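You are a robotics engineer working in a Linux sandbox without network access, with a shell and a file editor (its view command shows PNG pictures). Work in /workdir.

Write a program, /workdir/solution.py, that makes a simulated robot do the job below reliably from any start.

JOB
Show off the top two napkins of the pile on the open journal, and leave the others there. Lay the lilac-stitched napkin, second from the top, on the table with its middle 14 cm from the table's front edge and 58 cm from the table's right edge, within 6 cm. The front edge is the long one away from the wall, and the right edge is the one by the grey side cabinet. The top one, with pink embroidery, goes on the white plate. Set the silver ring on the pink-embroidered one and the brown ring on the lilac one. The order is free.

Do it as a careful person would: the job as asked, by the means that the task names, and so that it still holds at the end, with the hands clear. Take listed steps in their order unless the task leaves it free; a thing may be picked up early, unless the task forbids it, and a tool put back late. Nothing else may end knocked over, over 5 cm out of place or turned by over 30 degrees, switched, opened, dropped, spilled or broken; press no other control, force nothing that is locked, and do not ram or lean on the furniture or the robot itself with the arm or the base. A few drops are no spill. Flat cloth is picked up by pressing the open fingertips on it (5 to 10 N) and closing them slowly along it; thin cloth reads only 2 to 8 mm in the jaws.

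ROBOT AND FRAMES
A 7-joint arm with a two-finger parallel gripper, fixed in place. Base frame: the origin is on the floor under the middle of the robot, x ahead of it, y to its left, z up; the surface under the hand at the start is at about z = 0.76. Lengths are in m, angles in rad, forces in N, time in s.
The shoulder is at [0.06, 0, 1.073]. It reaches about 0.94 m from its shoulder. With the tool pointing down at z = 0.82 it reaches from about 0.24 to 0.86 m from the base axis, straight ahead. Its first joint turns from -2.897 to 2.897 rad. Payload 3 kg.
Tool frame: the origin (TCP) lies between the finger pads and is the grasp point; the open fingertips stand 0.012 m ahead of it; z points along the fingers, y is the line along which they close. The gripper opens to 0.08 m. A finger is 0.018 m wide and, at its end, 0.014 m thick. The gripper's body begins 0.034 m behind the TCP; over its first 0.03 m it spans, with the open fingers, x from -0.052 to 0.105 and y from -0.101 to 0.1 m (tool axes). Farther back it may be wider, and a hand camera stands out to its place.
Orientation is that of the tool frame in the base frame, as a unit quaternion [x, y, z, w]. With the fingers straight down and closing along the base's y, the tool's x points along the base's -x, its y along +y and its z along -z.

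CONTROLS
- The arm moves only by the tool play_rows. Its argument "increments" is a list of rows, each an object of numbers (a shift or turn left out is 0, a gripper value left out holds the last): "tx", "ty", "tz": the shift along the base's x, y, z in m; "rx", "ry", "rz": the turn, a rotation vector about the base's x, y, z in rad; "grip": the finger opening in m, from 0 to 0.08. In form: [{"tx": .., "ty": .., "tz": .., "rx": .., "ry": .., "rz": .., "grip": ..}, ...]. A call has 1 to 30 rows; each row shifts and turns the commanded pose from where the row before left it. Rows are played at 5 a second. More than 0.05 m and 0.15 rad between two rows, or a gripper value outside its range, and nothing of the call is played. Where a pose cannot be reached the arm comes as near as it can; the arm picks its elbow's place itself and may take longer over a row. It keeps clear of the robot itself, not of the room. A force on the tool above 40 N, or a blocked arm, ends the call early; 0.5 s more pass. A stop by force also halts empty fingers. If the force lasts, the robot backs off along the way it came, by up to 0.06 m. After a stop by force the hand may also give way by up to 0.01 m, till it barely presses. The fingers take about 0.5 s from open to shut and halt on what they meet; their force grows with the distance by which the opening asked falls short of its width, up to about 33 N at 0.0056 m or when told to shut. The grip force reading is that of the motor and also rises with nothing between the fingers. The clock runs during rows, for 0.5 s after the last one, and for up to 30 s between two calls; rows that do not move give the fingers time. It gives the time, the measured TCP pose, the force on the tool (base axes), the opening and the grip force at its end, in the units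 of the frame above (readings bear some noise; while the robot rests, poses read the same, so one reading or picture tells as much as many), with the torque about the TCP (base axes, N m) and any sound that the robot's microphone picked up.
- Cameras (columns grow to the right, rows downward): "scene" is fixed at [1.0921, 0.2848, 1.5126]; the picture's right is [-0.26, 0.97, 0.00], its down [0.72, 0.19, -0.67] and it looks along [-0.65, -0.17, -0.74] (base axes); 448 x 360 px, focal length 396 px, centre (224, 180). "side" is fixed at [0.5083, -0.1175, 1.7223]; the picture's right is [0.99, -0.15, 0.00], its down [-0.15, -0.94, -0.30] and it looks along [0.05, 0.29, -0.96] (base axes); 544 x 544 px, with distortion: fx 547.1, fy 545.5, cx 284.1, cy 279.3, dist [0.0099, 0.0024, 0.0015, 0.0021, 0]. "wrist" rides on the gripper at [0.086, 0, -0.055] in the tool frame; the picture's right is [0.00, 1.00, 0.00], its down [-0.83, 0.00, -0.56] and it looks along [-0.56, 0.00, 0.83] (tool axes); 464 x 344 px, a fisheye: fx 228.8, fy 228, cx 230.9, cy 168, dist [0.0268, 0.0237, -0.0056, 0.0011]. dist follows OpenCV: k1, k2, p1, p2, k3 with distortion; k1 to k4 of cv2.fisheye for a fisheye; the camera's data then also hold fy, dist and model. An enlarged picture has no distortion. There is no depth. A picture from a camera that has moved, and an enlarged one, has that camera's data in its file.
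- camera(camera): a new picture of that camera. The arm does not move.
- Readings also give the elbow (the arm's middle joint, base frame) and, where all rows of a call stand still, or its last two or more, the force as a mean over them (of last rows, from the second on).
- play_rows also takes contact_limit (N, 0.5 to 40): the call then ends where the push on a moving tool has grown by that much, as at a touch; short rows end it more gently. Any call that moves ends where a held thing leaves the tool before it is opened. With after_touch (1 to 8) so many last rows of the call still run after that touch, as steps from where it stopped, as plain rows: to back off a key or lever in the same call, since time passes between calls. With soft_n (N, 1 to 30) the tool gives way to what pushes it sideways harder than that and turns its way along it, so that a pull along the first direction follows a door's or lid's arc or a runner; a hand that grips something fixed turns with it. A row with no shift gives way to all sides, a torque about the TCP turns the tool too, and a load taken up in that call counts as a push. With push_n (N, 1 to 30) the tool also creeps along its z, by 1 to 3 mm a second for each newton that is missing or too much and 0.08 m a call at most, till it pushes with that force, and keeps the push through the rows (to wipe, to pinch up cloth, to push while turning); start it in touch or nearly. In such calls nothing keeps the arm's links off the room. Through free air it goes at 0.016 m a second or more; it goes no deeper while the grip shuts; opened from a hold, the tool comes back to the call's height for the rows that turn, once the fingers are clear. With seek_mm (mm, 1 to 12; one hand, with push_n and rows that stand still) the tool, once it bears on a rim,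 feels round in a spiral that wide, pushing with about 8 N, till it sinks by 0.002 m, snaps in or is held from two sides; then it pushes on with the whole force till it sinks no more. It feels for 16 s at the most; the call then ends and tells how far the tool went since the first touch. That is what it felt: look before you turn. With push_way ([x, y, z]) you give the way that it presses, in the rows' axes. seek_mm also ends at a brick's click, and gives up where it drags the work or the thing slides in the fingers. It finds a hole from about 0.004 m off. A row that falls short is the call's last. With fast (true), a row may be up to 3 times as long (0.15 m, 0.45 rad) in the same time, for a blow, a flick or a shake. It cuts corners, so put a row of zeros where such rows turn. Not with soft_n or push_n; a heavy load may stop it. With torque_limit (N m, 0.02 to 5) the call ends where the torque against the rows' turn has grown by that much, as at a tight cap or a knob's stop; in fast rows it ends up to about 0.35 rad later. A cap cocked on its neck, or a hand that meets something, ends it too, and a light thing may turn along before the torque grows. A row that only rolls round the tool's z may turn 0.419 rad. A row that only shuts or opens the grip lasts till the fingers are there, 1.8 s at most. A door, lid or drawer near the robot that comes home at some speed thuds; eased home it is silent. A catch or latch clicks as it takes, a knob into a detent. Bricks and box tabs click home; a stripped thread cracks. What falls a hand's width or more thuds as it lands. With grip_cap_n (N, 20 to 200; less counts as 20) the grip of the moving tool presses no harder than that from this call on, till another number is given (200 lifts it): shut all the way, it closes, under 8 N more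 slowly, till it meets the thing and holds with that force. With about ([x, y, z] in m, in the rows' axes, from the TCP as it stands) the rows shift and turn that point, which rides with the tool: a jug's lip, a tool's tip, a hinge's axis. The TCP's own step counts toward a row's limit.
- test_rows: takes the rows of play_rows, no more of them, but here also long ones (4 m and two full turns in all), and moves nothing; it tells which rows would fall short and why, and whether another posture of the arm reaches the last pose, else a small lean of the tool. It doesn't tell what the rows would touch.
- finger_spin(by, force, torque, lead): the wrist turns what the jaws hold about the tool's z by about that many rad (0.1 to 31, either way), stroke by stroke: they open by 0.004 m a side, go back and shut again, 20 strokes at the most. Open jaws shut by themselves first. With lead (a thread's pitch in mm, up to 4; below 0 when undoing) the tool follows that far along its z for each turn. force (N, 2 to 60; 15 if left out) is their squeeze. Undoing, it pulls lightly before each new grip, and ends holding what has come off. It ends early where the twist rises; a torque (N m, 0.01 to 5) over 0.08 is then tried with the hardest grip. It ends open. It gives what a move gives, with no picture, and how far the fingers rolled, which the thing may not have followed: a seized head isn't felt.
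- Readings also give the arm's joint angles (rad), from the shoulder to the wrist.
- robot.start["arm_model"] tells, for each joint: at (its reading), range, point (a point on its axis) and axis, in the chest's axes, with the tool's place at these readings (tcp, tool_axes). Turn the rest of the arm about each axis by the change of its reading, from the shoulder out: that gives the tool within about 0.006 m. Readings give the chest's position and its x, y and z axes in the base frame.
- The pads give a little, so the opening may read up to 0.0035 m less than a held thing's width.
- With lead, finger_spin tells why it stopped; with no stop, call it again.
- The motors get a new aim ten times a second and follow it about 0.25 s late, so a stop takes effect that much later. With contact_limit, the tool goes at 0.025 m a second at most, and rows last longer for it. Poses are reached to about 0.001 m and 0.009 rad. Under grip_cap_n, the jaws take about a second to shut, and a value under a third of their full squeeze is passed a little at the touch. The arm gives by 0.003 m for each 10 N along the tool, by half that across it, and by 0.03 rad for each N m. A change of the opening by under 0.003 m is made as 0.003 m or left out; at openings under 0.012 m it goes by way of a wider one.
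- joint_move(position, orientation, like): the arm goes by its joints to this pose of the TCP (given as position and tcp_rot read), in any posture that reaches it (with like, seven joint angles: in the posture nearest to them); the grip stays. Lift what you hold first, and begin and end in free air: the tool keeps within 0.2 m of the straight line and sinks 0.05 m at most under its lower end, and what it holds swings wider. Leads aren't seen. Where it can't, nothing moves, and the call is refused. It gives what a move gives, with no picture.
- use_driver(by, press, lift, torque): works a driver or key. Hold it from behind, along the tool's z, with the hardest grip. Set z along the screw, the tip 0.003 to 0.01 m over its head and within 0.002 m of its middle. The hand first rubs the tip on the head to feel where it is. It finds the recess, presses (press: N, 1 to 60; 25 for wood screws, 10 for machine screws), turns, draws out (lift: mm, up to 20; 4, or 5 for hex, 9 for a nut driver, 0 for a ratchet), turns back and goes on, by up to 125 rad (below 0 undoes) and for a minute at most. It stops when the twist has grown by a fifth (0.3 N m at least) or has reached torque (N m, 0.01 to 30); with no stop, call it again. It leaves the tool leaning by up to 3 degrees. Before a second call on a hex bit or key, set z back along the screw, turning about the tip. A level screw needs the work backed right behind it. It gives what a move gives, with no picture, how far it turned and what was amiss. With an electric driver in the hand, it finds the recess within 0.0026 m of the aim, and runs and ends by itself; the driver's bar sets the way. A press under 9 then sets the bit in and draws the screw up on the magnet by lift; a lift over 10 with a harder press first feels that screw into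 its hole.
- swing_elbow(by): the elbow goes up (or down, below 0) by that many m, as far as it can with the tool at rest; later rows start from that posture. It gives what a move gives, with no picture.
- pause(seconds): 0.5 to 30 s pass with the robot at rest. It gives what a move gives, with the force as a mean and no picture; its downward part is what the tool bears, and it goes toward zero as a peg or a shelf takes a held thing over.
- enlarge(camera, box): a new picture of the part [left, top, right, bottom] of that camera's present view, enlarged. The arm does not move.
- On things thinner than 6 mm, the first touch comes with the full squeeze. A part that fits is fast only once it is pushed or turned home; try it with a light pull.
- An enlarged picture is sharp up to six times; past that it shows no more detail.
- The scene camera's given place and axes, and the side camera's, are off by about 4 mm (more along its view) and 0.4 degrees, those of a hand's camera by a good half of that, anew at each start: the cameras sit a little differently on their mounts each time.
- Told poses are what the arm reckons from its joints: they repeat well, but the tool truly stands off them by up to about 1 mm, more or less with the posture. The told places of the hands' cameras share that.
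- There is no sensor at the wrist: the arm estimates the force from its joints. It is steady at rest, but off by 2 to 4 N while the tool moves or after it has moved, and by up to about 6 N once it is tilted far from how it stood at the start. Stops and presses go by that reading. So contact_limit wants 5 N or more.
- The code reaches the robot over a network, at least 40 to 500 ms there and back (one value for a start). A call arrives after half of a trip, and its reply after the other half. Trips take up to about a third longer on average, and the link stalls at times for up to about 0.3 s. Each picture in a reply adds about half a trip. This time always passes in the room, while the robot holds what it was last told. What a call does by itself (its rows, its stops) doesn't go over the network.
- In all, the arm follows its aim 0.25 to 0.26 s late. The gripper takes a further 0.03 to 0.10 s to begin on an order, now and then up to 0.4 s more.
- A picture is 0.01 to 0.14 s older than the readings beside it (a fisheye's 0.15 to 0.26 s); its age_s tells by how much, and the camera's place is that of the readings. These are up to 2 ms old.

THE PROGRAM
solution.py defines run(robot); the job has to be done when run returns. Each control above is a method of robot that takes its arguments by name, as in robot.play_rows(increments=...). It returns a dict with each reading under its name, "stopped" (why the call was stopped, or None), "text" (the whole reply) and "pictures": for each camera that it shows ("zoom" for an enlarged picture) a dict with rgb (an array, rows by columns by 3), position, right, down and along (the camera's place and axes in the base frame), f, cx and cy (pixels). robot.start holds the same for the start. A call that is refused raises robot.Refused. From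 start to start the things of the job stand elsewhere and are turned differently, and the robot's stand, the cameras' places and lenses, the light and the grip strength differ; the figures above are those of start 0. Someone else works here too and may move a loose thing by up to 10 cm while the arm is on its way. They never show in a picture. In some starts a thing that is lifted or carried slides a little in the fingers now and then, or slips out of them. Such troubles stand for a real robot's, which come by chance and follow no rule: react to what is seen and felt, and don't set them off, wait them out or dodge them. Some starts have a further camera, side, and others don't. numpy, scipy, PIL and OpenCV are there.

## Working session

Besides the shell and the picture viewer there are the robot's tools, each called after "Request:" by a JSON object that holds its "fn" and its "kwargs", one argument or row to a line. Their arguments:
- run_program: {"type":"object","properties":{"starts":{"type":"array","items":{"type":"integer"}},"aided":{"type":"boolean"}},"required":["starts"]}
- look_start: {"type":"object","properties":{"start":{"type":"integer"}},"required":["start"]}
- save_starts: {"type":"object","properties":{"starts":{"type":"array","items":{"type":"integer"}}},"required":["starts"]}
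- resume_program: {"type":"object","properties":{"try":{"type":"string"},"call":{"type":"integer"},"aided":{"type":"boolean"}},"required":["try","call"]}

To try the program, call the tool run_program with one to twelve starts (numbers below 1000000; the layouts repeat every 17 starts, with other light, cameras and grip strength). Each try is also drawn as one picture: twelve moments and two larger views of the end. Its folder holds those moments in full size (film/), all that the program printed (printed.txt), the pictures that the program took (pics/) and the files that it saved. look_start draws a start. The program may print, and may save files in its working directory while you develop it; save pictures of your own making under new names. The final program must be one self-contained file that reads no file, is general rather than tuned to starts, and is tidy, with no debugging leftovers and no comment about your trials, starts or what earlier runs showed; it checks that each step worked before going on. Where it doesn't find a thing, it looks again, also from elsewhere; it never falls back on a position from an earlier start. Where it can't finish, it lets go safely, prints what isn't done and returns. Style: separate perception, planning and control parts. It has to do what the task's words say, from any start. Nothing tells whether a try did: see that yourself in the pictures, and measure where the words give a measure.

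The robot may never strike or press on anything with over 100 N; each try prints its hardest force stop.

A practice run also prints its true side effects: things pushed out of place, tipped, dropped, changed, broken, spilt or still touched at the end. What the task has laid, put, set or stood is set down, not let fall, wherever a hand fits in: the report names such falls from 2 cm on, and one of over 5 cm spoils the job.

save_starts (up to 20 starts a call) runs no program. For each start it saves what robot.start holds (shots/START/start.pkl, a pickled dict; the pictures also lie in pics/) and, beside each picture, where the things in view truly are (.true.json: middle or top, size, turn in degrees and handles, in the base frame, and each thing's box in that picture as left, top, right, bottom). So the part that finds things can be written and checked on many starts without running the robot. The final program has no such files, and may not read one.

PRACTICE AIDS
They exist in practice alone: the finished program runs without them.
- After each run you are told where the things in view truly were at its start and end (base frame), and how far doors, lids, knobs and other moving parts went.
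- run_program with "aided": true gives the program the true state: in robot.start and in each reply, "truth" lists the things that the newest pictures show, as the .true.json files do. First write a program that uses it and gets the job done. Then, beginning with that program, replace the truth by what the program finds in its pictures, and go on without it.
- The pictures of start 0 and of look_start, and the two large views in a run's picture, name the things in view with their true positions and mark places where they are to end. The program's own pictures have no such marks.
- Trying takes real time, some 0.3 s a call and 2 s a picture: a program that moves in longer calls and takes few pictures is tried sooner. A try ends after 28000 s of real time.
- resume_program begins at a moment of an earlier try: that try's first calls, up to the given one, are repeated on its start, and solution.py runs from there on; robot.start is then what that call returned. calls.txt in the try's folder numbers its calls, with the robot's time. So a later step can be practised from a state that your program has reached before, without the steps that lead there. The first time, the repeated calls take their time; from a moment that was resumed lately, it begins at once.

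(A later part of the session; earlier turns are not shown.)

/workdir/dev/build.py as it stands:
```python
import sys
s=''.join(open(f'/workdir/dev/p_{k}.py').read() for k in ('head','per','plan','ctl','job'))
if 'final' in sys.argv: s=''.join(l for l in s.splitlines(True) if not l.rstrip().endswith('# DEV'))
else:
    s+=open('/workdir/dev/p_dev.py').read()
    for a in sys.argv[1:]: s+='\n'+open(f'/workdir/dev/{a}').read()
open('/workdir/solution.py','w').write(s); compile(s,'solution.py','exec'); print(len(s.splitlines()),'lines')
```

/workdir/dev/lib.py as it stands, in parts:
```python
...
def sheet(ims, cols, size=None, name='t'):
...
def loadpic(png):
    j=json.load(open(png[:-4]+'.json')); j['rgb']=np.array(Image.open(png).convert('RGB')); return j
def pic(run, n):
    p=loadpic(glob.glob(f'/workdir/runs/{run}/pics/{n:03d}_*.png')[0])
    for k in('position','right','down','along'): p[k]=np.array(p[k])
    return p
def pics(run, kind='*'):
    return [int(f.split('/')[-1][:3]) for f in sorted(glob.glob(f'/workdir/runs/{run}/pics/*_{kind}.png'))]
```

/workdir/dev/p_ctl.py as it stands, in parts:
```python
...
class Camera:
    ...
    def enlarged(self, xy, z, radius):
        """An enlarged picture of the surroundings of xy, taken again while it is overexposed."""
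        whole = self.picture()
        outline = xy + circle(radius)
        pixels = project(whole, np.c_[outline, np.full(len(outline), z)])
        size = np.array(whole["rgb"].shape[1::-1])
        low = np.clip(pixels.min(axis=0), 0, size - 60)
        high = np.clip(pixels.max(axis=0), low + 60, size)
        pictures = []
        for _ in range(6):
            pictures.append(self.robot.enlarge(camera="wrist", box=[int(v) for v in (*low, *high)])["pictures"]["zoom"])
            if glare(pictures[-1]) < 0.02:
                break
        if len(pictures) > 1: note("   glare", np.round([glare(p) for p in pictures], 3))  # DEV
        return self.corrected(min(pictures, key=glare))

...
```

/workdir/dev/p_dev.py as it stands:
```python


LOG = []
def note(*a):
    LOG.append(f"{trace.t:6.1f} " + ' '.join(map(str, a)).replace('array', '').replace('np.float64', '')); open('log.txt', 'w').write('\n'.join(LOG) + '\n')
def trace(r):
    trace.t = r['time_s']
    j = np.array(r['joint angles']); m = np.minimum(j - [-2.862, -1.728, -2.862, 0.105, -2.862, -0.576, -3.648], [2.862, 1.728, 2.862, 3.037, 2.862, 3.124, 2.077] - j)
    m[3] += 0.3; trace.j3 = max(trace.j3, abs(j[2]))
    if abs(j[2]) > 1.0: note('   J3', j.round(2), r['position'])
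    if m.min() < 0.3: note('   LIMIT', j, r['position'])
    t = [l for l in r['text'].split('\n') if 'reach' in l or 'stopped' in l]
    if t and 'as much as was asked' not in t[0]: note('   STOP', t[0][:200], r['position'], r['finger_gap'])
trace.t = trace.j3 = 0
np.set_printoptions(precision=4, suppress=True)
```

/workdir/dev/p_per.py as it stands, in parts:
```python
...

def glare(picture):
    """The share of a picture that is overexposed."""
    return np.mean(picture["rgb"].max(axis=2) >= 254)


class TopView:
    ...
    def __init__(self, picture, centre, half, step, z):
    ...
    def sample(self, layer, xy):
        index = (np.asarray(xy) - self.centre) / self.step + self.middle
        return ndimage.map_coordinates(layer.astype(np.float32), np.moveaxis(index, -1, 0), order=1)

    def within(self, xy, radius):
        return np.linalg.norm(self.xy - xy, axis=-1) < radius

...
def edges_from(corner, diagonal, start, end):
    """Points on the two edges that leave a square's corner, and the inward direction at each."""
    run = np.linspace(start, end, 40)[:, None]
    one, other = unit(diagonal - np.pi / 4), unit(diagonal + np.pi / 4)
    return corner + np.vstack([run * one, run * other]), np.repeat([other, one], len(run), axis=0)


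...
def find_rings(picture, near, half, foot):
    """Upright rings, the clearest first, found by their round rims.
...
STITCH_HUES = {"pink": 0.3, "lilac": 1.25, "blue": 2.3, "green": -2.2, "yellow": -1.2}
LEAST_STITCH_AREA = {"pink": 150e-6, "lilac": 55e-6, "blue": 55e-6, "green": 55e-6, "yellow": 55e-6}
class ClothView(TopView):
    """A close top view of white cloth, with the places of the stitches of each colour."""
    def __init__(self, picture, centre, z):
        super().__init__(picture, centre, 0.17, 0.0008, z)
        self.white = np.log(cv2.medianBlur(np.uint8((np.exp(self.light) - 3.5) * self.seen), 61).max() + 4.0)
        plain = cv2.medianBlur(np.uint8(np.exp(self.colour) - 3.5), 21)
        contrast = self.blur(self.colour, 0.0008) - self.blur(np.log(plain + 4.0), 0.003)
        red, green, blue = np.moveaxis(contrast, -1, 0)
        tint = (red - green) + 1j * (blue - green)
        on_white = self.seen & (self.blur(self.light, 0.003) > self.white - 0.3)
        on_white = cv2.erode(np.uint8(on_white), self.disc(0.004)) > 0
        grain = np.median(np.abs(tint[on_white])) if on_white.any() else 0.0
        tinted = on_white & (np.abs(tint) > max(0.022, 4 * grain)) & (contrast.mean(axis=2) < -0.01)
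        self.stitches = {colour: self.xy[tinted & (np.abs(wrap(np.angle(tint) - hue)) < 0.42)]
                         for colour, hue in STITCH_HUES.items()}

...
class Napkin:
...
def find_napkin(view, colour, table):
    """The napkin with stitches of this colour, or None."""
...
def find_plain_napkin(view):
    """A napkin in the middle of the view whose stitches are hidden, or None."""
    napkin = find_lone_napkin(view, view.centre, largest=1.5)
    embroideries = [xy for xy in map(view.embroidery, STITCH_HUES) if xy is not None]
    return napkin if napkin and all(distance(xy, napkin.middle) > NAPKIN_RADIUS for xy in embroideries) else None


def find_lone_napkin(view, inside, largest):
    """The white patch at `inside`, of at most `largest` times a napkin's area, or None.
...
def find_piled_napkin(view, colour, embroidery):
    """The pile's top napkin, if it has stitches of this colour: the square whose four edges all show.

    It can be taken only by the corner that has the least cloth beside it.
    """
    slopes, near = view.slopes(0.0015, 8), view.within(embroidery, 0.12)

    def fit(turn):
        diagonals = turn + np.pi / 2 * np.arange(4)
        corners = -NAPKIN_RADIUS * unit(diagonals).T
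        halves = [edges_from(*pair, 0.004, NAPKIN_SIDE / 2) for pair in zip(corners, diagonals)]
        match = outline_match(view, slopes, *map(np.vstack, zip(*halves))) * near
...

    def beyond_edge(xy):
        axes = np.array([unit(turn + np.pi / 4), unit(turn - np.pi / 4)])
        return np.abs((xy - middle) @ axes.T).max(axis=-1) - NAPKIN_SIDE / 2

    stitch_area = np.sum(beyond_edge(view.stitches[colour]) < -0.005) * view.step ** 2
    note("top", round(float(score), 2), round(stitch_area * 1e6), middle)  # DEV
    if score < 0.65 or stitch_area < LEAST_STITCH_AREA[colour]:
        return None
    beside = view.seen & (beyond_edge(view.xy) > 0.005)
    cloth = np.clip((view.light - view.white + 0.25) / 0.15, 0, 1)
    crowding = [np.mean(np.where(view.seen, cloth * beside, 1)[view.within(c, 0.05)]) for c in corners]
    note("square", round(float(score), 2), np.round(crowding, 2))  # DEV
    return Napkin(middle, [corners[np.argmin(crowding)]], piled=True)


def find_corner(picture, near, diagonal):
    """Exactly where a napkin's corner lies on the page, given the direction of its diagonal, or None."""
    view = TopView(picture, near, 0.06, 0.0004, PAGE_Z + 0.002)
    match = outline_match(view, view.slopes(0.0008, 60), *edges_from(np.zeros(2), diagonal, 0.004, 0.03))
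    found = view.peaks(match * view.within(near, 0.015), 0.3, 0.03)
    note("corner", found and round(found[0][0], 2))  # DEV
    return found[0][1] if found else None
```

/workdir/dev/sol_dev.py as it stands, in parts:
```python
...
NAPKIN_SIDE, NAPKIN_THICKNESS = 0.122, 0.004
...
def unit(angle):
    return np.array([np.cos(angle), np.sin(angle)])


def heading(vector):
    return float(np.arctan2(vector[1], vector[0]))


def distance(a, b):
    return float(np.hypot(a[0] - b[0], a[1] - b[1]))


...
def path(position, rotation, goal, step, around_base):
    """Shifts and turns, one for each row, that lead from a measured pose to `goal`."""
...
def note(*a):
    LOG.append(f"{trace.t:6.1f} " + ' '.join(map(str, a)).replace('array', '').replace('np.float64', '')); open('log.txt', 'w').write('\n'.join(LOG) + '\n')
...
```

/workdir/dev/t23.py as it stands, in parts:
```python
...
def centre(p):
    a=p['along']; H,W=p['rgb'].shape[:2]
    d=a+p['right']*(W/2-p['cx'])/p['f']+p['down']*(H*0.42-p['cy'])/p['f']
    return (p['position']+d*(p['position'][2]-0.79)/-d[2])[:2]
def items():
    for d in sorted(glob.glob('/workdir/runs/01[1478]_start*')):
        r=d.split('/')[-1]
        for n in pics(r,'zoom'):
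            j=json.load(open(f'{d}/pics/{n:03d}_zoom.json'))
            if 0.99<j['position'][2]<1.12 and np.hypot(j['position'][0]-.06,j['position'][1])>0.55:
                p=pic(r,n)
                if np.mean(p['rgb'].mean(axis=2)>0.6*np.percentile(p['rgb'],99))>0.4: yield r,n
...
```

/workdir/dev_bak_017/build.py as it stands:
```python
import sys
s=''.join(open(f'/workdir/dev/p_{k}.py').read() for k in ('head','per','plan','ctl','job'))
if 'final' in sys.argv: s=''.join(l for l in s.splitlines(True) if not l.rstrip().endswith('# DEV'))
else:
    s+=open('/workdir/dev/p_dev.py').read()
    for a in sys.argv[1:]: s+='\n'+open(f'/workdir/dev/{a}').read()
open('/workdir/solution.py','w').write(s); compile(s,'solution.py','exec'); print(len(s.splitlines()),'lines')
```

Request:
{"fn": "save_starts", "kwargs": {
  "starts": [2047,2064,2081,2098,2115,2132,2149,2166,2183,2200,2217,2234,2251,2268,2285,2302,2319,2336,2353,2370]
}}

```text
shots/2047: start.pkl, pics/000_scene.true.json, pics/000_wrist.true.json, pics/000_side.true.json
shots/2064: start.pkl, pics/000_scene.true.json, pics/000_wrist.true.json, pics/000_side.true.json
shots/2081: start.pkl, pics/000_scene.true.json, pics/000_wrist.true.json, pics/000_side.true.json
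shots/2098: start.pkl, pics/000_scene.true.json, pics/000_wrist.true.json, pics/000_side.true.json
shots/2115: start.pkl, pics/000_scene.true.json, pics/000_wrist.true.json, pics/000_side.true.json
shots/2132: start.pkl, pics/000_scene.true.json, pics/000_wrist.true.json, pics/000_side.true.json
shots/2149: start.pkl, pics/000_scene.true.json, pics/000_wrist.true.json, pics/000_side.true.json
shots/2166: start.pkl, pics/000_scene.true.json, pics/000_wrist.true.json, pics/000_side.true.json
shots/2183: start.pkl, pics/000_scene.true.json, pics/000_wrist.true.json, pics/000_side.true.json
shots/2200: start.pkl, pics/000_scene.true.json, pics/000_wrist.true.json, pics/000_side.true.json
shots/2217: start.pkl, pics/000_scene.true.json, pics/000_wrist.true.json, pics/000_side.true.json
shots/2234: start.pkl, pics/000_scene.true.json, pics/000_wrist.true.json, pics/000_side.true.json
shots/2251: start.pkl, pics/000_scene.true.json, pics/000_wrist.true.json, pics/000_side.true.json
shots/2268: start.pkl, pics/000_scene.true.json, pics/000_wrist.true.json, pics/000_side.true.json
shots/2285: start.pkl, pics/000_scene.true.json, pics/000_wrist.true.json, pics/000_side.true.json
shots/2302: start.pkl, pics/000_scene.true.json, pics/000_wrist.true.json, pics/000_side.true.json
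shots/2319: start.pkl, pics/000_scene.true.json, pics/000_wrist.true.json, pics/000_side.true.json
shots/2336: start.pkl, pics/000_scene.true.json, pics/000_wrist.true.json, pics/000_side.true.json
shots/2353: start.pkl, pics/000_scene.true.json, pics/000_wrist.true.json, pics/000_side.true.json
shots/2370: start.pkl, pics/000_scene.true.json, pics/000_wrist.true.json, pics/000_side.true.json
```

Request:
{"fn": "save_starts", "kwargs": {
  "starts": [2387,2404,2421,2438,2455,2472,2489,2506,2523,2540,2557,2574,2591,2608,2625,2642,2659,2676,2693,2710]
}}

```text
shots/2387: start.pkl, pics/000_scene.true.json, pics/000_wrist.true.json, pics/000_side.true.json
shots/2404: start.pkl, pics/000_scene.true.json, pics/000_wrist.true.json, pics/000_side.true.json
shots/2421: start.pkl, pics/000_scene.true.json, pics/000_wrist.true.json, pics/000_side.true.json
shots/2438: start.pkl, pics/000_scene.true.json, pics/000_wrist.true.json, pics/000_side.true.json
shots/2455: start.pkl, pics/000_scene.true.json, pics/000_wrist.true.json, pics/000_side.true.json
shots/2472: start.pkl, pics/000_scene.true.json, pics/000_wrist.true.json, pics/000_side.true.json
shots/2489: start.pkl, pics/000_scene.true.json, pics/000_wrist.true.json, pics/000_side.true.json
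shots/2506: start.pkl, pics/000_scene.true.json, pics/000_wrist.true.json, pics/000_side.true.json
shots/2523: start.pkl, pics/000_scene.true.json, pics/000_wrist.true.json, pics/000_side.true.json
shots/2540: start.pkl, pics/000_scene.true.json, pics/000_wrist.true.json, pics/000_side.true.json
shots/2557: start.pkl, pics/000_scene.true.json, pics/000_wrist.true.json, pics/000_side.true.json
shots/2574: start.pkl, pics/000_scene.true.json, pics/000_wrist.true.json, pics/000_side.true.json
shots/2591: start.pkl, pics/000_scene.true.json, pics/000_wrist.true.json, pics/000_side.true.json
shots/2608: start.pkl, pics/000_scene.true.json, pics/000_wrist.true.json, pics/000_side.true.json
shots/2625: start.pkl, pics/000_scene.true.json, pics/000_wrist.true.json, pics/000_side.true.json
shots/2642: start.pkl, pics/000_scene.true.json, pics/000_wrist.true.json, pics/000_side.true.json
shots/2659: start.pkl, pics/000_scene.true.json, pics/000_wrist.true.json, pics/000_side.true.json
shots/2676: start.pkl, pics/000_scene.true.json, pics/000_wrist.true.json, pics/000_side.true.json
shots/2693: start.pkl, pics/000_scene.true.json, pics/000_wrist.true.json, pics/000_side.true.json
shots/2710: start.pkl, pics/000_scene.true.json, pics/000_wrist.true.json, pics/000_side.true.json
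```

```bash
cd /workdir && cat > dev/t25.py <<'E'
import sys; sys.path.insert(0,'/workdir/dev')
from lib import *
fs=['/workdir/runs/018_start228/pics/000_wrist.png','/workdir/runs/019_start228/pics/000_wrist.png']+[f'/workdir/shots/{s}/pics/000_wrist.png' for s in range(1707,2711,17)]
rows=[];ims={}
for f in fs:
    p=loadpic(f); g=cv2.medianBlur(p['rgb'],5).astype(float)
    m=g.reshape(-1,3).mean(0); top=np.percentile(g.max(axis=2),99)
    noise=np.std(p['rgb'][100:140,200:240,1]-cv2.GaussianBlur(p['rgb'][...,1].astype(np.float32),(0,0),2)[100:140,200:240])
    k=f.split('/')[3]; rows.append((m.mean(),top,k,np.log(m[0]/m[1]),np.log(m[2]/m[1]),np.round(p['position'],2))); ims[k]=p['rgb']
rows.sort(key=lambda r:r[0])
for r in rows: print(f"{r[2]}: {r[0]:.0f} top{r[1]:.0f} r{r[3]:+.2f} b{r[4]:+.2f}", end=' | ')
print({tuple(r[5]) for r in rows})
sheet([ims[r[2]] for r in rows[:3]+rows[-5:]],4,360)
E
python3 dev/t25.py
```

```text
2489: 52 top158 r+0.11 b-0.07 | 1928: 57 top166 r+0.13 b-0.00 | 1911: 57 top168 r+0.04 b+0.01 | 2200: 57 top169 r+0.12 b-0.05 | 2336: 59 top163 r+0.08 b+0.01 | 2166: 60 top169 r+0.11 b-0.00 | 1826: 60 top165 r+0.04 b-0.01 | 1724: 61 top177 r+0.06 b-0.01 | 2523: 61 top176 r+0.08 b-0.05 | 2710: 62 top157 r-0.03 b+0.07 | 2064: 63 top168 r+0.09 b-0.00 | 2676: 64 top164 r+0.06 b+0.02 | 2625: 64 top180 r+0.06 b-0.03 | 2591: 64 top176 r+0.10 b-0.08 | 1707: 64 top160 r+0.07 b-0.05 | 2557: 64 top180 r+0.03 b-0.02 | 1775: 65 top176 r-0.00 b+0.02 | 1996: 65 top179 r+0.04 b-0.02 | 2693: 65 top155 r+0.04 b-0.03 | 2404: 66 top189 r+0.10 b-0.05 | 2319: 66 top186 r+0.07 b-0.02 | 1809: 67 top185 r+0.13 b-0.02 | 2472: 67 top180 r+0.12 b-0.03 | 1962: 67 top179 r+0.06 b+0.01 | 2013: 67 top199 r+0.05 b-0.03 | 2642: 67 top182 r+0.02 b+0.00 | 2132: 67 top168 r+0.12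 b-0.03 | 1758: 68 top201 r+0.15 b-0.08 | 2251: 68 top182 r+0.09 b-0.01 | 2047: 68 top205 r-0.02 b+0.07 | 2149: 68 top192 r+0.05 b-0.03 | 1945: 69 top197 r+0.08 b-0.08 | 1741: 70 top193 r+0.10 b-0.07 | 1843: 70 top176 r+0.09 b-0.05 | 1860: 71 top200 r+0.06 b-0.00 | 2506: 71 top188 r+0.04 b-0.02 | 2268: 71 top217 r+0.03 b+0.02 | 2659: 71 top185 r+0.03 b+0.02 | 2370: 72 top168 r+0.08 b-0.01 | 2217: 72 top202 r+0.01 b+0.02 | 1877: 73 top194 r+0.08 b-0.07 | 2608: 73 top173 r+0.03 b+0.02 | 2574: 75 top176 r+0.04 b-0.04 | 2353: 75 top203 r+0.02 b+0.03 | 1792: 75 top225 r+0.02 b-0.00 | 1979: 75 top179 r+0.07 b-0.03 | 2455: 76 top213 r+0.06 b-0.02 | 2421: 76 top206 r+0.04 b-0.01 | 2302: 78 top208 r-0.01 b+0.03 | 2081: 78 top190 r+0.05 b+0.06 | 2030: 78 top211 r+0.03 b+0.03 | 1894: 78 top180 r+0.11 b-0.05 | 2234: 79 top240 r+0.02 b+0.04 | 2285: 79 top219 r+0.02 b+0.03 | 2183: 81 top242 r+0.04 b+0.02 | 2540: 82 top230 r+0.07 b-0.03 | 2098: 88 top236 r+0.06 b-0.02 | 2438: 88 top244 r+0.03 b-0.00 | 2387: 90 top244 r+0.02 b+0.05 | 2115: 90 top255 r+0.09 b-0.01 | 018_start228: 106 top254 r+0.06 b+0.03 | 019_start228: 106 top254 r+0.06 b+0.03 | {(np.float64(0.32), np.float64(-0.26), np.float64(1.06)), (np.float64(0.29), np.float64(0.32), np.float64(1.12)), (np.float64(0.2), np.float64(0.4), np.float64(1.06)), (np.float64(0.39), np.float64(0.07), np.float64(1.08)), (np.float64(0.25), np.float64(0.44), np.float64(1.13)), (np.float64(0.35), np.float64(-0.18), np.float64(1.09)), (np.float64(0.34), np.float64(0.23), np.float64(1.04)), (np.float64(0.29), np.float64(-0.24), np.float64(1.06)), (np.float64(0.39), np.float64(-0.09), np.float64(1.04)), (np.float64(0.33), np.float64(-0.25), np.float64(1.06)), (np.float64(0.31), np.float64(-0.07), np.float64(1.09)), (np.float64(0.4), np.float64(-0.17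), np.float64(1.13)), (np.float64(0.34), np.float64(0.06), np.float64(1.08)), (np.float64(0.38), np.float64(-0.14), np.float64(1.04)), (np.float64(0.43), np.float64(-0.12), np.float64(1.12)), (np.float64(0.33), np.float64(-0.05), np.float64(1.14)), (np.float64(0.31), np.float64(0.4), np.float64(1.04)), (np.float64(0.35), np.float64(-0.22), np.float64(1.04)), (np.float64(0.32), np.float64(0.27), np.float64(1.08)), (np.float64(0.25), np.float64(0.45), np.float64(1.14)), (np.float64(0.37), np.float64(0.02), np.float64(1.03)), (np.float64(0.34), np.float64(-0.19), np.float64(1.11)), (np.float64(0.21), np.float64(0.39), np.float64(1.08)), (np.float64(0.39), np.float64(0.08), np.float64(1.12)), (np.float64(0.4), np.float64(-0.0), np.float64(1.09)), (np.float64(0.35), np.float64(0.35), np.float64(1.04)), (np.float64(0.38), np.float64(-0.12), np.float64(1.06)), (np.float64(0.31), np.float64(0.1), np.float64(1.12)), (np.float64(0.4), np.float64(-0.17), np.float64(1.12)), (np.float64(0.38), np.float64(0.31), np.float64(1.1)), (np.float64(0.32), np.float64(-0.07), np.float64(1.06)), (np.float64(0.29), np.float64(0.31), np.float64(1.05)), (np.float64(0.39), np.float64(0.11), np.float64(1.11)), (np.float64(0.4), np.float64(-0.01), np.float64(1.04)), (np.float64(0.16), np.float64(0.38), np.float64(1.07)), (np.float64(0.41), np.float64(-0.06), np.float64(1.08)), (np.float64(0.36), np.float64(0.08), np.float64(1.05)), (np.float64(0.34), np.float64(0.19), np.float64(1.13)), (np.float64(0.34), np.float64(0.25), np.float64(1.13)), (np.float64(0.27), np.float64(0.4), np.float64(1.08)), (np.float64(0.35), np.float64(0.28), np.float64(1.13)), (np.float64(0.39), np.float64(0.28), np.float64(1.08)), (np.float64(0.33), np.float64(-0.06), np.float64(1.11)), (np.float64(0.36), np.float64(-0.2), np.float64(1.04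)), (np.float64(0.25), np.float64(0.45), np.float64(1.11)), (np.float64(0.32), np.float64(-0.16), np.float64(1.11)), (np.float64(0.33), np.float64(-0.25), np.float64(1.08)), (np.float64(0.38), np.float64(0.02), np.float64(1.09)), (np.float64(0.39), np.float64(0.05), np.float64(1.07)), (np.float64(0.37), np.float64(-0.0), np.float64(1.1)), (np.float64(0.33), np.float64(0.03), np.float64(1.11)), (np.float64(0.34), np.float64(-0.03), np.float64(1.1)), (np.float64(0.36), np.float64(0.2), np.float64(1.13)), (np.float64(0.41), np.float64(0.16), np.float64(1.07)), (np.float64(0.4), np.float64(0.12), np.float64(1.04)), (np.float64(0.36), np.float64(0.12), np.float64(1.1)), (np.float64(0.2), np.float64(0.44), np.float64(1.11)), (np.float64(0.36), np.float64(0.03), np.float64(1.1)), (np.float64(0.32), np.float64(-0.04), np.float64(1.07)), (np.float64(0.31), np.float64(0.08), np.float64(1.13)), (np.float64(0.41), np.float64(-0.14), np.float64(1.14))}
```

View /workdir/pics/t.png

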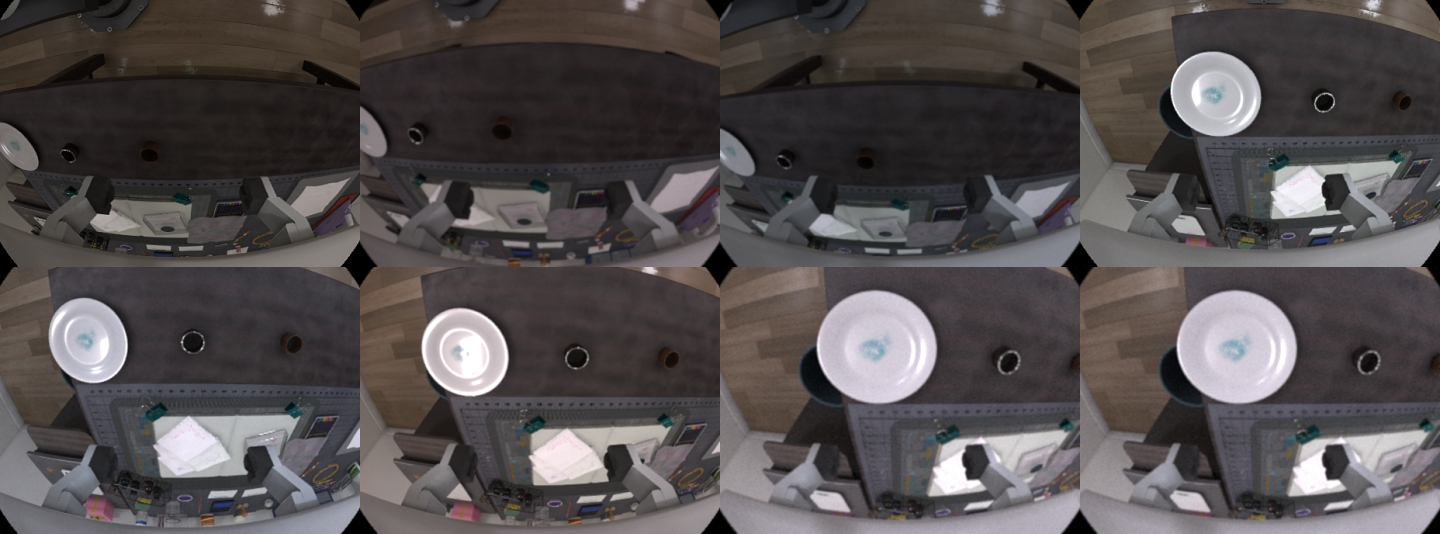

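```bash
cd /workdir && rm -rf shots/1[7-9]?? shots/2??? && python3 - <<'E'
def sub(f, a, b):
    s=open(f).read(); assert s.count(a)==1,(f,a,s.count(a)); open(f,'w').write(s.replace(a,b))
f='dev/p_per.py'
sub(f,'''def glare(picture):
    """The share of a picture that is overexposed."""
''','''MUCH_GLARE = 0.02


def glare(picture):
    """The share of a picture that is overexposed."""
''')
sub('dev/p_ctl.py','glare(pictures[-1]) < 0.02','glare(pictures[-1]) < MUCH_GLARE')
sub(f,'''        super().__init__(picture, centre, 0.17, 0.0008, z)
''','''        super().__init__(picture, centre, 0.17, 0.0008, z)
        self.overexposed = glare(picture) > MUCH_GLARE
''')
sub(f,'''    """A napkin in the middle of the view whose stitches are hidden, or None."""
    napkin = find_lone_napkin(view, view.centre, largest=1.5)
    embroideries = [xy for xy in map(view.embroidery, STITCH_HUES) if xy is not None]
''','''    """A napkin in the middle of the view whose stitches are hidden or lose their colour in glare, or None."""
    napkin = find_lone_napkin(view, view.centre, largest=1.5)
    embroideries = [] if view.overexposed else [xy for xy in map(view.embroidery, STITCH_HUES) if xy is not None]
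''')
sub(f,'''    cloth = np.clip((view.light - view.white + 0.25) / 0.15, 0, 1)
''','''    page = np.percentile(view.light[view.within(middle, 0.13) & (view.light > view.white - 0.5)], 20)
    cloth = np.clip(2 * (view.light - page) / (view.white - page + 1e-3) - 0.5, 0, 1)
''')
E
python3 dev/build.py >/dev/null && cp solution.py dev/sol_dev.py && cp dev/final_v1.py solution.py
sed -i 's/None if nk is None else nk.corners\[0\],.*$/None if nk is None else nk.corners[0],"" if nk is None else str(np.sort(L[1][2])[:2])))/' dev/t23.py; python3 dev/t23.py; python3 - <<'E'
import pickle,numpy as np,collections
res=pickle.load(open('/workdir/dev/t23.pkl','rb'))
C=collections.defaultdict(list)
for r,n,out in res:
    base=[o for o in out if o[0] is None and o[6] is not None]
    for lvl,g,col,sc,ar,mid,cor,oth in out:
        if cor is None or not base or base[0][2]!=col: continue
        a,b=map(float,oth.strip('[]').split())
        C[lvl,col].append((a,b))
        if np.linalg.norm(cor-base[0][6])>0.006 or b-a<0.06: print(r,n,lvl,col,oth,np.linalg.norm(cor-base[0][6]).round(3))
for k,v in C.items(): v=np.array(v); print(k,len(v),v[:,0].max(),(v[:,1]-v[:,0]).min().round(2),v.mean(0).round(2))
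E
```

```text
87
014_start209 19 None pink [0.1  0.11] 0.0
014_start209 19 265 pink [0.1  0.11] 0.122
014_start209 19 280 pink [0.1  0.11] 0.122
014_start211 19 None pink [0.08 0.1 ] 0.0
014_start211 19 265 pink [0.08 0.11] 0.0
014_start211 19 280 pink [0.08 0.11] 0.001
017_start214 20 None pink [0.11 0.15] 0.0
017_start214 20 265 pink [0.12 0.15] 0.0
017_start214 20 280 pink [0.12 0.16] 0.0
018_start224 21 None pink [0.06 0.11] 0.0
018_start224 21 265 pink [0.06 0.11] 0.001
018_start224 21 280 pink [0.06 0.11] 0.001
018_start228 167 None lilac [0.   0.04] 0.0
018_start228 167 265 lilac [0.   0.04] 0.0
018_start228 167 280 lilac [0.   0.04] 0.0
(None, 'pink') 27 0.11 0.01 [0.02 0.1 ]
(265, 'pink') 25 0.12 0.01 [0.02 0.1 ]
(280, 'pink') 25 0.12 0.01 [0.02 0.11]
(None, 'lilac') 29 0.0 0.04 [0.   0.15]
(265, 'lilac') 27 0.01 0.04 [0.   0.16]
(280, 'lilac') 20 0.05 0.04 [0.   0.17]
```

```bash
cd /workdir && python3 - <<'E'
def sub(f, a, b):
    s=open(f).read(); assert s.count(a)==1,(f,a,s.count(a)); open(f,'w').write(s.replace(a,b))
f='dev/p_per.py'
s=open(f).read()
a=s.index('    def beyond_edge(xy):'); b=s.index('def find_corner(')
s=s[:a].rstrip('\n')+'\n'+'''    axes = np.array([unit(turn + np.pi / 4), unit(turn - np.pi / 4)])
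    inside = np.abs((view.stitches[colour] - middle) @ axes.T).max(axis=1) < NAPKIN_SIDE / 2 - 0.005
    note("top", round(float(score), 2), round(inside.sum() * .64), middle)  # DEV
    if score < 0.65 or inside.sum() * view.step ** 2 < LEAST_STITCH_AREA[colour]:
        return None

    def freedom(corner):
        points, inward = edges_from(corner, heading(middle - corner), 0.005, 0.05)
        darker = view.sample(view.light, points + 0.007 * inward) - view.sample(view.light, points - 0.01 * inward)
        return np.mean(np.clip(darker / 0.15, 0, 1))

    note("square", round(float(score), 2), np.round([1 - freedom(c) for c in corners], 2))  # DEV
    return Napkin(middle, [max(corners, key=freedom)], piled=True)


'''+s[b:]
s=s.replace("It can be taken only by the corner that has the least cloth beside it.","It can be taken only by a corner that has the darker page on both sides, not more cloth.")
open(f,'w').write(s)
E
python3 dev/build.py >/dev/null && cp solution.py dev/sol_dev.py && cp dev/final_v1.py solution.py
cp dev/t23.pkl dev/t23_old.pkl; python3 dev/t23.py; cat > dev/t24.py <<'E'
import pickle,numpy as np,collections
res=pickle.load(open('/workdir/dev/t23.pkl','rb')); old={(r,n):o for r,n,o in pickle.load(open('/workdir/dev/t23_old.pkl','rb'))}
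C=collections.defaultdict(list)
for r,n,out in res:
    base=[o for o in old[r,n] if o[0] is None and o[6] is not None]
    for lvl,g,col,sc,ar,mid,cor,oth in out:
        if cor is None or not base or base[0][2]!=col: continue
        a,b=map(float,oth.strip('[]').split())
        C[lvl,col].append((a,b))
        if np.linalg.norm(cor-base[0][6])>0.006 or b-a<0.15: print(r,n,lvl,col,oth,np.linalg.norm(cor-base[0][6]).round(3))
for k,v in C.items(): v=np.array(v); print(k,len(v),v[:,0].max(),(v[:,1]-v[:,0]).min().round(2),v.mean(0).round(2))
E
python3 dev/t24.py
```

```text
87
014_start209 19 None pink [0.   0.29] 0.122
014_start209 19 265 pink [0.   0.31] 0.122
014_start209 19 280 pink [0.   0.34] 0.122
017_start214 20 None pink [0.   0.27] 0.122
017_start214 20 265 pink [0.   0.32] 0.122
017_start214 20 280 pink [0.  0.4] 0.122
018_start228 167 None lilac [0.   0.13] 0.0
018_start228 167 265 lilac [0.   0.14] 0.0
018_start228 167 280 lilac [0.   0.14] 0.0
(None, 'pink') 27 0.0 0.19 [0.   0.29]
(265, 'pink') 25 0.0 0.19 [0.   0.31]
(280, 'pink') 25 0.0 0.23 [0.   0.37]
(None, 'lilac') 29 0.0 0.13 [0.   0.44]
(265, 'lilac') 27 0.0 0.14 [0.   0.45]
(280, 'lilac') 20 0.05 0.14 [0.   0.47]
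```

```bash
cd /workdir && python3 - <<'E'
import pickle,numpy as np,collections
res=pickle.load(open('/workdir/dev/t23.pkl','rb'))
C=collections.Counter()
for r,n,out in res:
    for lvl,g,col,sc,ar,mid,cor,oth in out:
        if cor is None: continue
        d=cor-mid; C[col,int(round(np.degrees(np.arctan2(d[1],d[0]))%360/5)*5)]+=1
print(sorted(C.items()))
E
cat > dev/t26.py <<'E'
# lone napkin pictures under simulated glare
import sys; sys.path.insert(0,'/workdir/dev')
from t23 import *
S.note=lambda *a: None
class T: is_bare=staticmethod(lambda xy: True)
def items2():
    pile={(r,n) for r,n,o in pickle.load(open('/workdir/dev/t23.pkl','rb'))}
    for d in sorted(glob.glob('/workdir/runs/01[478]_start*')):
        r=d.split('/')[-1]
        for n in pics(r,'zoom'):
            j=json.load(open(f'{d}/pics/{n:03d}_zoom.json'))
            if 0.99<j['position'][2]<1.12 and (r,n) not in pile and n>55: yield r,n
def work2(a):
    r,n=a; p=pic(r,n); c=centre(p)
    v=S.ClothView(p,c,0.768)
    got=[(col,S.find_napkin(v,col,T)) for col in ('pink','lilac')]
    got=[(col,k) for col,k in got if k and S.distance(k.middle,c)<0.06]
    if not got: return None
    col,k=got[0]; c=k.middle
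    top=np.percentile(cv2.medianBlur(p['rgb'],15).max(axis=2),97); out=[]
    if top>250: return None
    for lvl in (265,280,300):
        q=dict(p); q['rgb']=np.clip(p['rgb']*(lvl/top),0,255).astype(np.uint8)
        v=S.ClothView(q,c,0.768)
        a=S.find_napkin(v,col,T); b=a or S.find_plain_napkin(v)
        rings=[len([x for x in S.find_rings(z,c,0.06,0.766) if S.distance(x.xy,c)<0.05]) for z in (p,q)]
        out.append((lvl,S.glare(q),'e' if a else 'p' if b else '-', S.distance(b.middle,c) if b else 1, rings))
    return r,n,col,out
if __name__=='__main__':
    its=list(items2()); print(len(its))
    with mp.Pool(2) as P: res=[x for x in P.map(work2,its,chunksize=2) if x]
    pickle.dump(res,open('/workdir/dev/t26.pkl','wb'))
    import collections
    for col in ('pink','lilac'):
        for i in range(3):
            o=[x[3][i] for x in res if x[2]==col]
            print(col,o[0][0],collections.Counter(y[2] for y in o),'err',np.round(np.percentile([y[3] for y in o if y[3]<1],[50,90,100]),3),'glare min',min(y[1] for y in o).round(3),collections.Counter(tuple(y[4]) for y in o))
E
time python3 dev/t26.py
```

```text
[(('lilac', 175), 52), (('lilac', 180), 18), (('lilac', 220), 10), (('pink', 175), 3), (('pink', 180), 69), (('pink', 220), 2), (('pink', 225), 9)]
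240
pink 265 Counter({'e': 1}) err [0. 0. 0.] glare min 0.061 Counter({(0, 0): 1})
pink 280 Counter({'e': 1}) err [0.001 0.001 0.001] glare min 0.078 Counter({(0, 0): 1})
pink 300 Counter({'e': 1}) err [0.011 0.011 0.011] glare min 0.092 Counter({(0, 0): 1})
lilac 265 Counter({'e': 22, 'p': 2}) err [0. 0. 0.] glare min 0.049 Counter({(0, 0): 24})
lilac 280 Counter({'e': 16, 'p': 8}) err [0. 0. 0.] glare min 0.061 Counter({(0, 0): 24})
lilac 300 Counter({'p': 14, 'e': 10}) err [0. 0. 0.] glare min 0.072 Counter({(0, 0): 24})
real	0m17.501s
user	0m32.688s
sys	0m1.714s
```

```bash
cd /workdir && sed -i 's/S.distance(k.middle,c)<0.06\]/S.distance(k.middle,c)<0.11]/; s/col,k=got\[0\]; c=k.middle/col,k=min(got,key=lambda g:S.distance(g[1].middle,c)); c=k.middle/' dev/t26.py && time python3 dev/t26.py
```

```text
240
pink 265 Counter({'e': 67}) err [0.    0.001 0.003] glare min 0.049 Counter({(1, 1): 45, (0, 0): 22})
pink 280 Counter({'e': 67}) err [0.    0.001 0.013] glare min 0.06 Counter({(1, 1): 45, (0, 0): 22})
pink 300 Counter({'e': 56, 'p': 10, '-': 1}) err [0.008 0.015 0.04 ] glare min 0.072 Counter({(1, 1): 45, (0, 0): 22})
lilac 265 Counter({'e': 45, 'p': 7, '-': 1}) err [0. 0. 0.] glare min 0.044 Counter({(0, 0): 30, (1, 1): 23})
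lilac 280 Counter({'e': 37, 'p': 15, '-': 1}) err [0. 0. 0.] glare min 0.052 Counter({(0, 0): 30, (1, 1): 23})
lilac 300 Counter({'p': 33, 'e': 20}) err [0.    0.    0.016] glare min 0.058 Counter({(0, 0): 30, (1, 1): 23})
real	0m42.364s
user	1m21.851s
sys	0m1.806s
```

```bash
cd /workdir && python3 - <<'E'
import pickle
for r,n,col,out in pickle.load(open('/workdir/dev/t26.pkl','rb')):
    if any(o[2]=='-' for o in out): print(r,n,col,[(o[0],o[2]) for o in out])
E
sed -n '/^def find_piled_napkin/,/^def find_corner/p' dev/p_per.py; python3 dev/build.py
```

```text
014_start208 156 pink [(265, 'e'), (280, 'e'), (300, '-')]
017_start216 74 lilac [(265, '-'), (280, '-'), (300, 'p')]
def find_piled_napkin(view, colour, embroidery):
    """The pile's top napkin, if it has stitches of this colour: the square whose four edges all show.

    It can be taken only by a corner that has the darker page on both sides, not more cloth.
    """
    slopes, near = view.slopes(0.0015, 8), view.within(embroidery, 0.12)

    def fit(turn):
        diagonals = turn + np.pi / 2 * np.arange(4)
        corners = -NAPKIN_RADIUS * unit(diagonals).T
        halves = [edges_from(*pair, 0.004, NAPKIN_SIDE / 2) for pair in zip(corners, diagonals)]
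        match = outline_match(view, slopes, *map(np.vstack, zip(*halves))) * near
        middle = view.xy.reshape(-1, 2)[match.argmax()]
        return match.max(), turn, middle, middle + corners

    turn = max(map(fit, np.radians(np.arange(0, 90, 3.0))), key=lambda f: f[0])[1]
    score, turn, middle, corners = max(map(fit, turn + np.radians(np.arange(-2, 2.1, 0.5))), key=lambda f: f[0])
    axes = np.array([unit(turn + np.pi / 4), unit(turn - np.pi / 4)])
    inside = np.abs((view.stitches[colour] - middle) @ axes.T).max(axis=1) < NAPKIN_SIDE / 2 - 0.005
    note("top", round(float(score), 2), round(inside.sum() * .64), middle)  # DEV
    if score < 0.65 or inside.sum() * view.step ** 2 < LEAST_STITCH_AREA[colour]:
        return None

    def freedom(corner):
        points, inward = edges_from(corner, heading(middle - corner), 0.005, 0.05)
        darker = view.sample(view.light, points + 0.007 * inward) - view.sample(view.light, points - 0.01 * inward)
        return np.mean(np.clip(darker / 0.15, 0, 1))

    note("square", round(float(score), 2), np.round([1 - freedom(c) for c in corners], 2))  # DEV
    return Napkin(middle, [max(corners, key=freedom)], piled=True)


def find_corner(picture, near, diagonal):
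1089 lines
```

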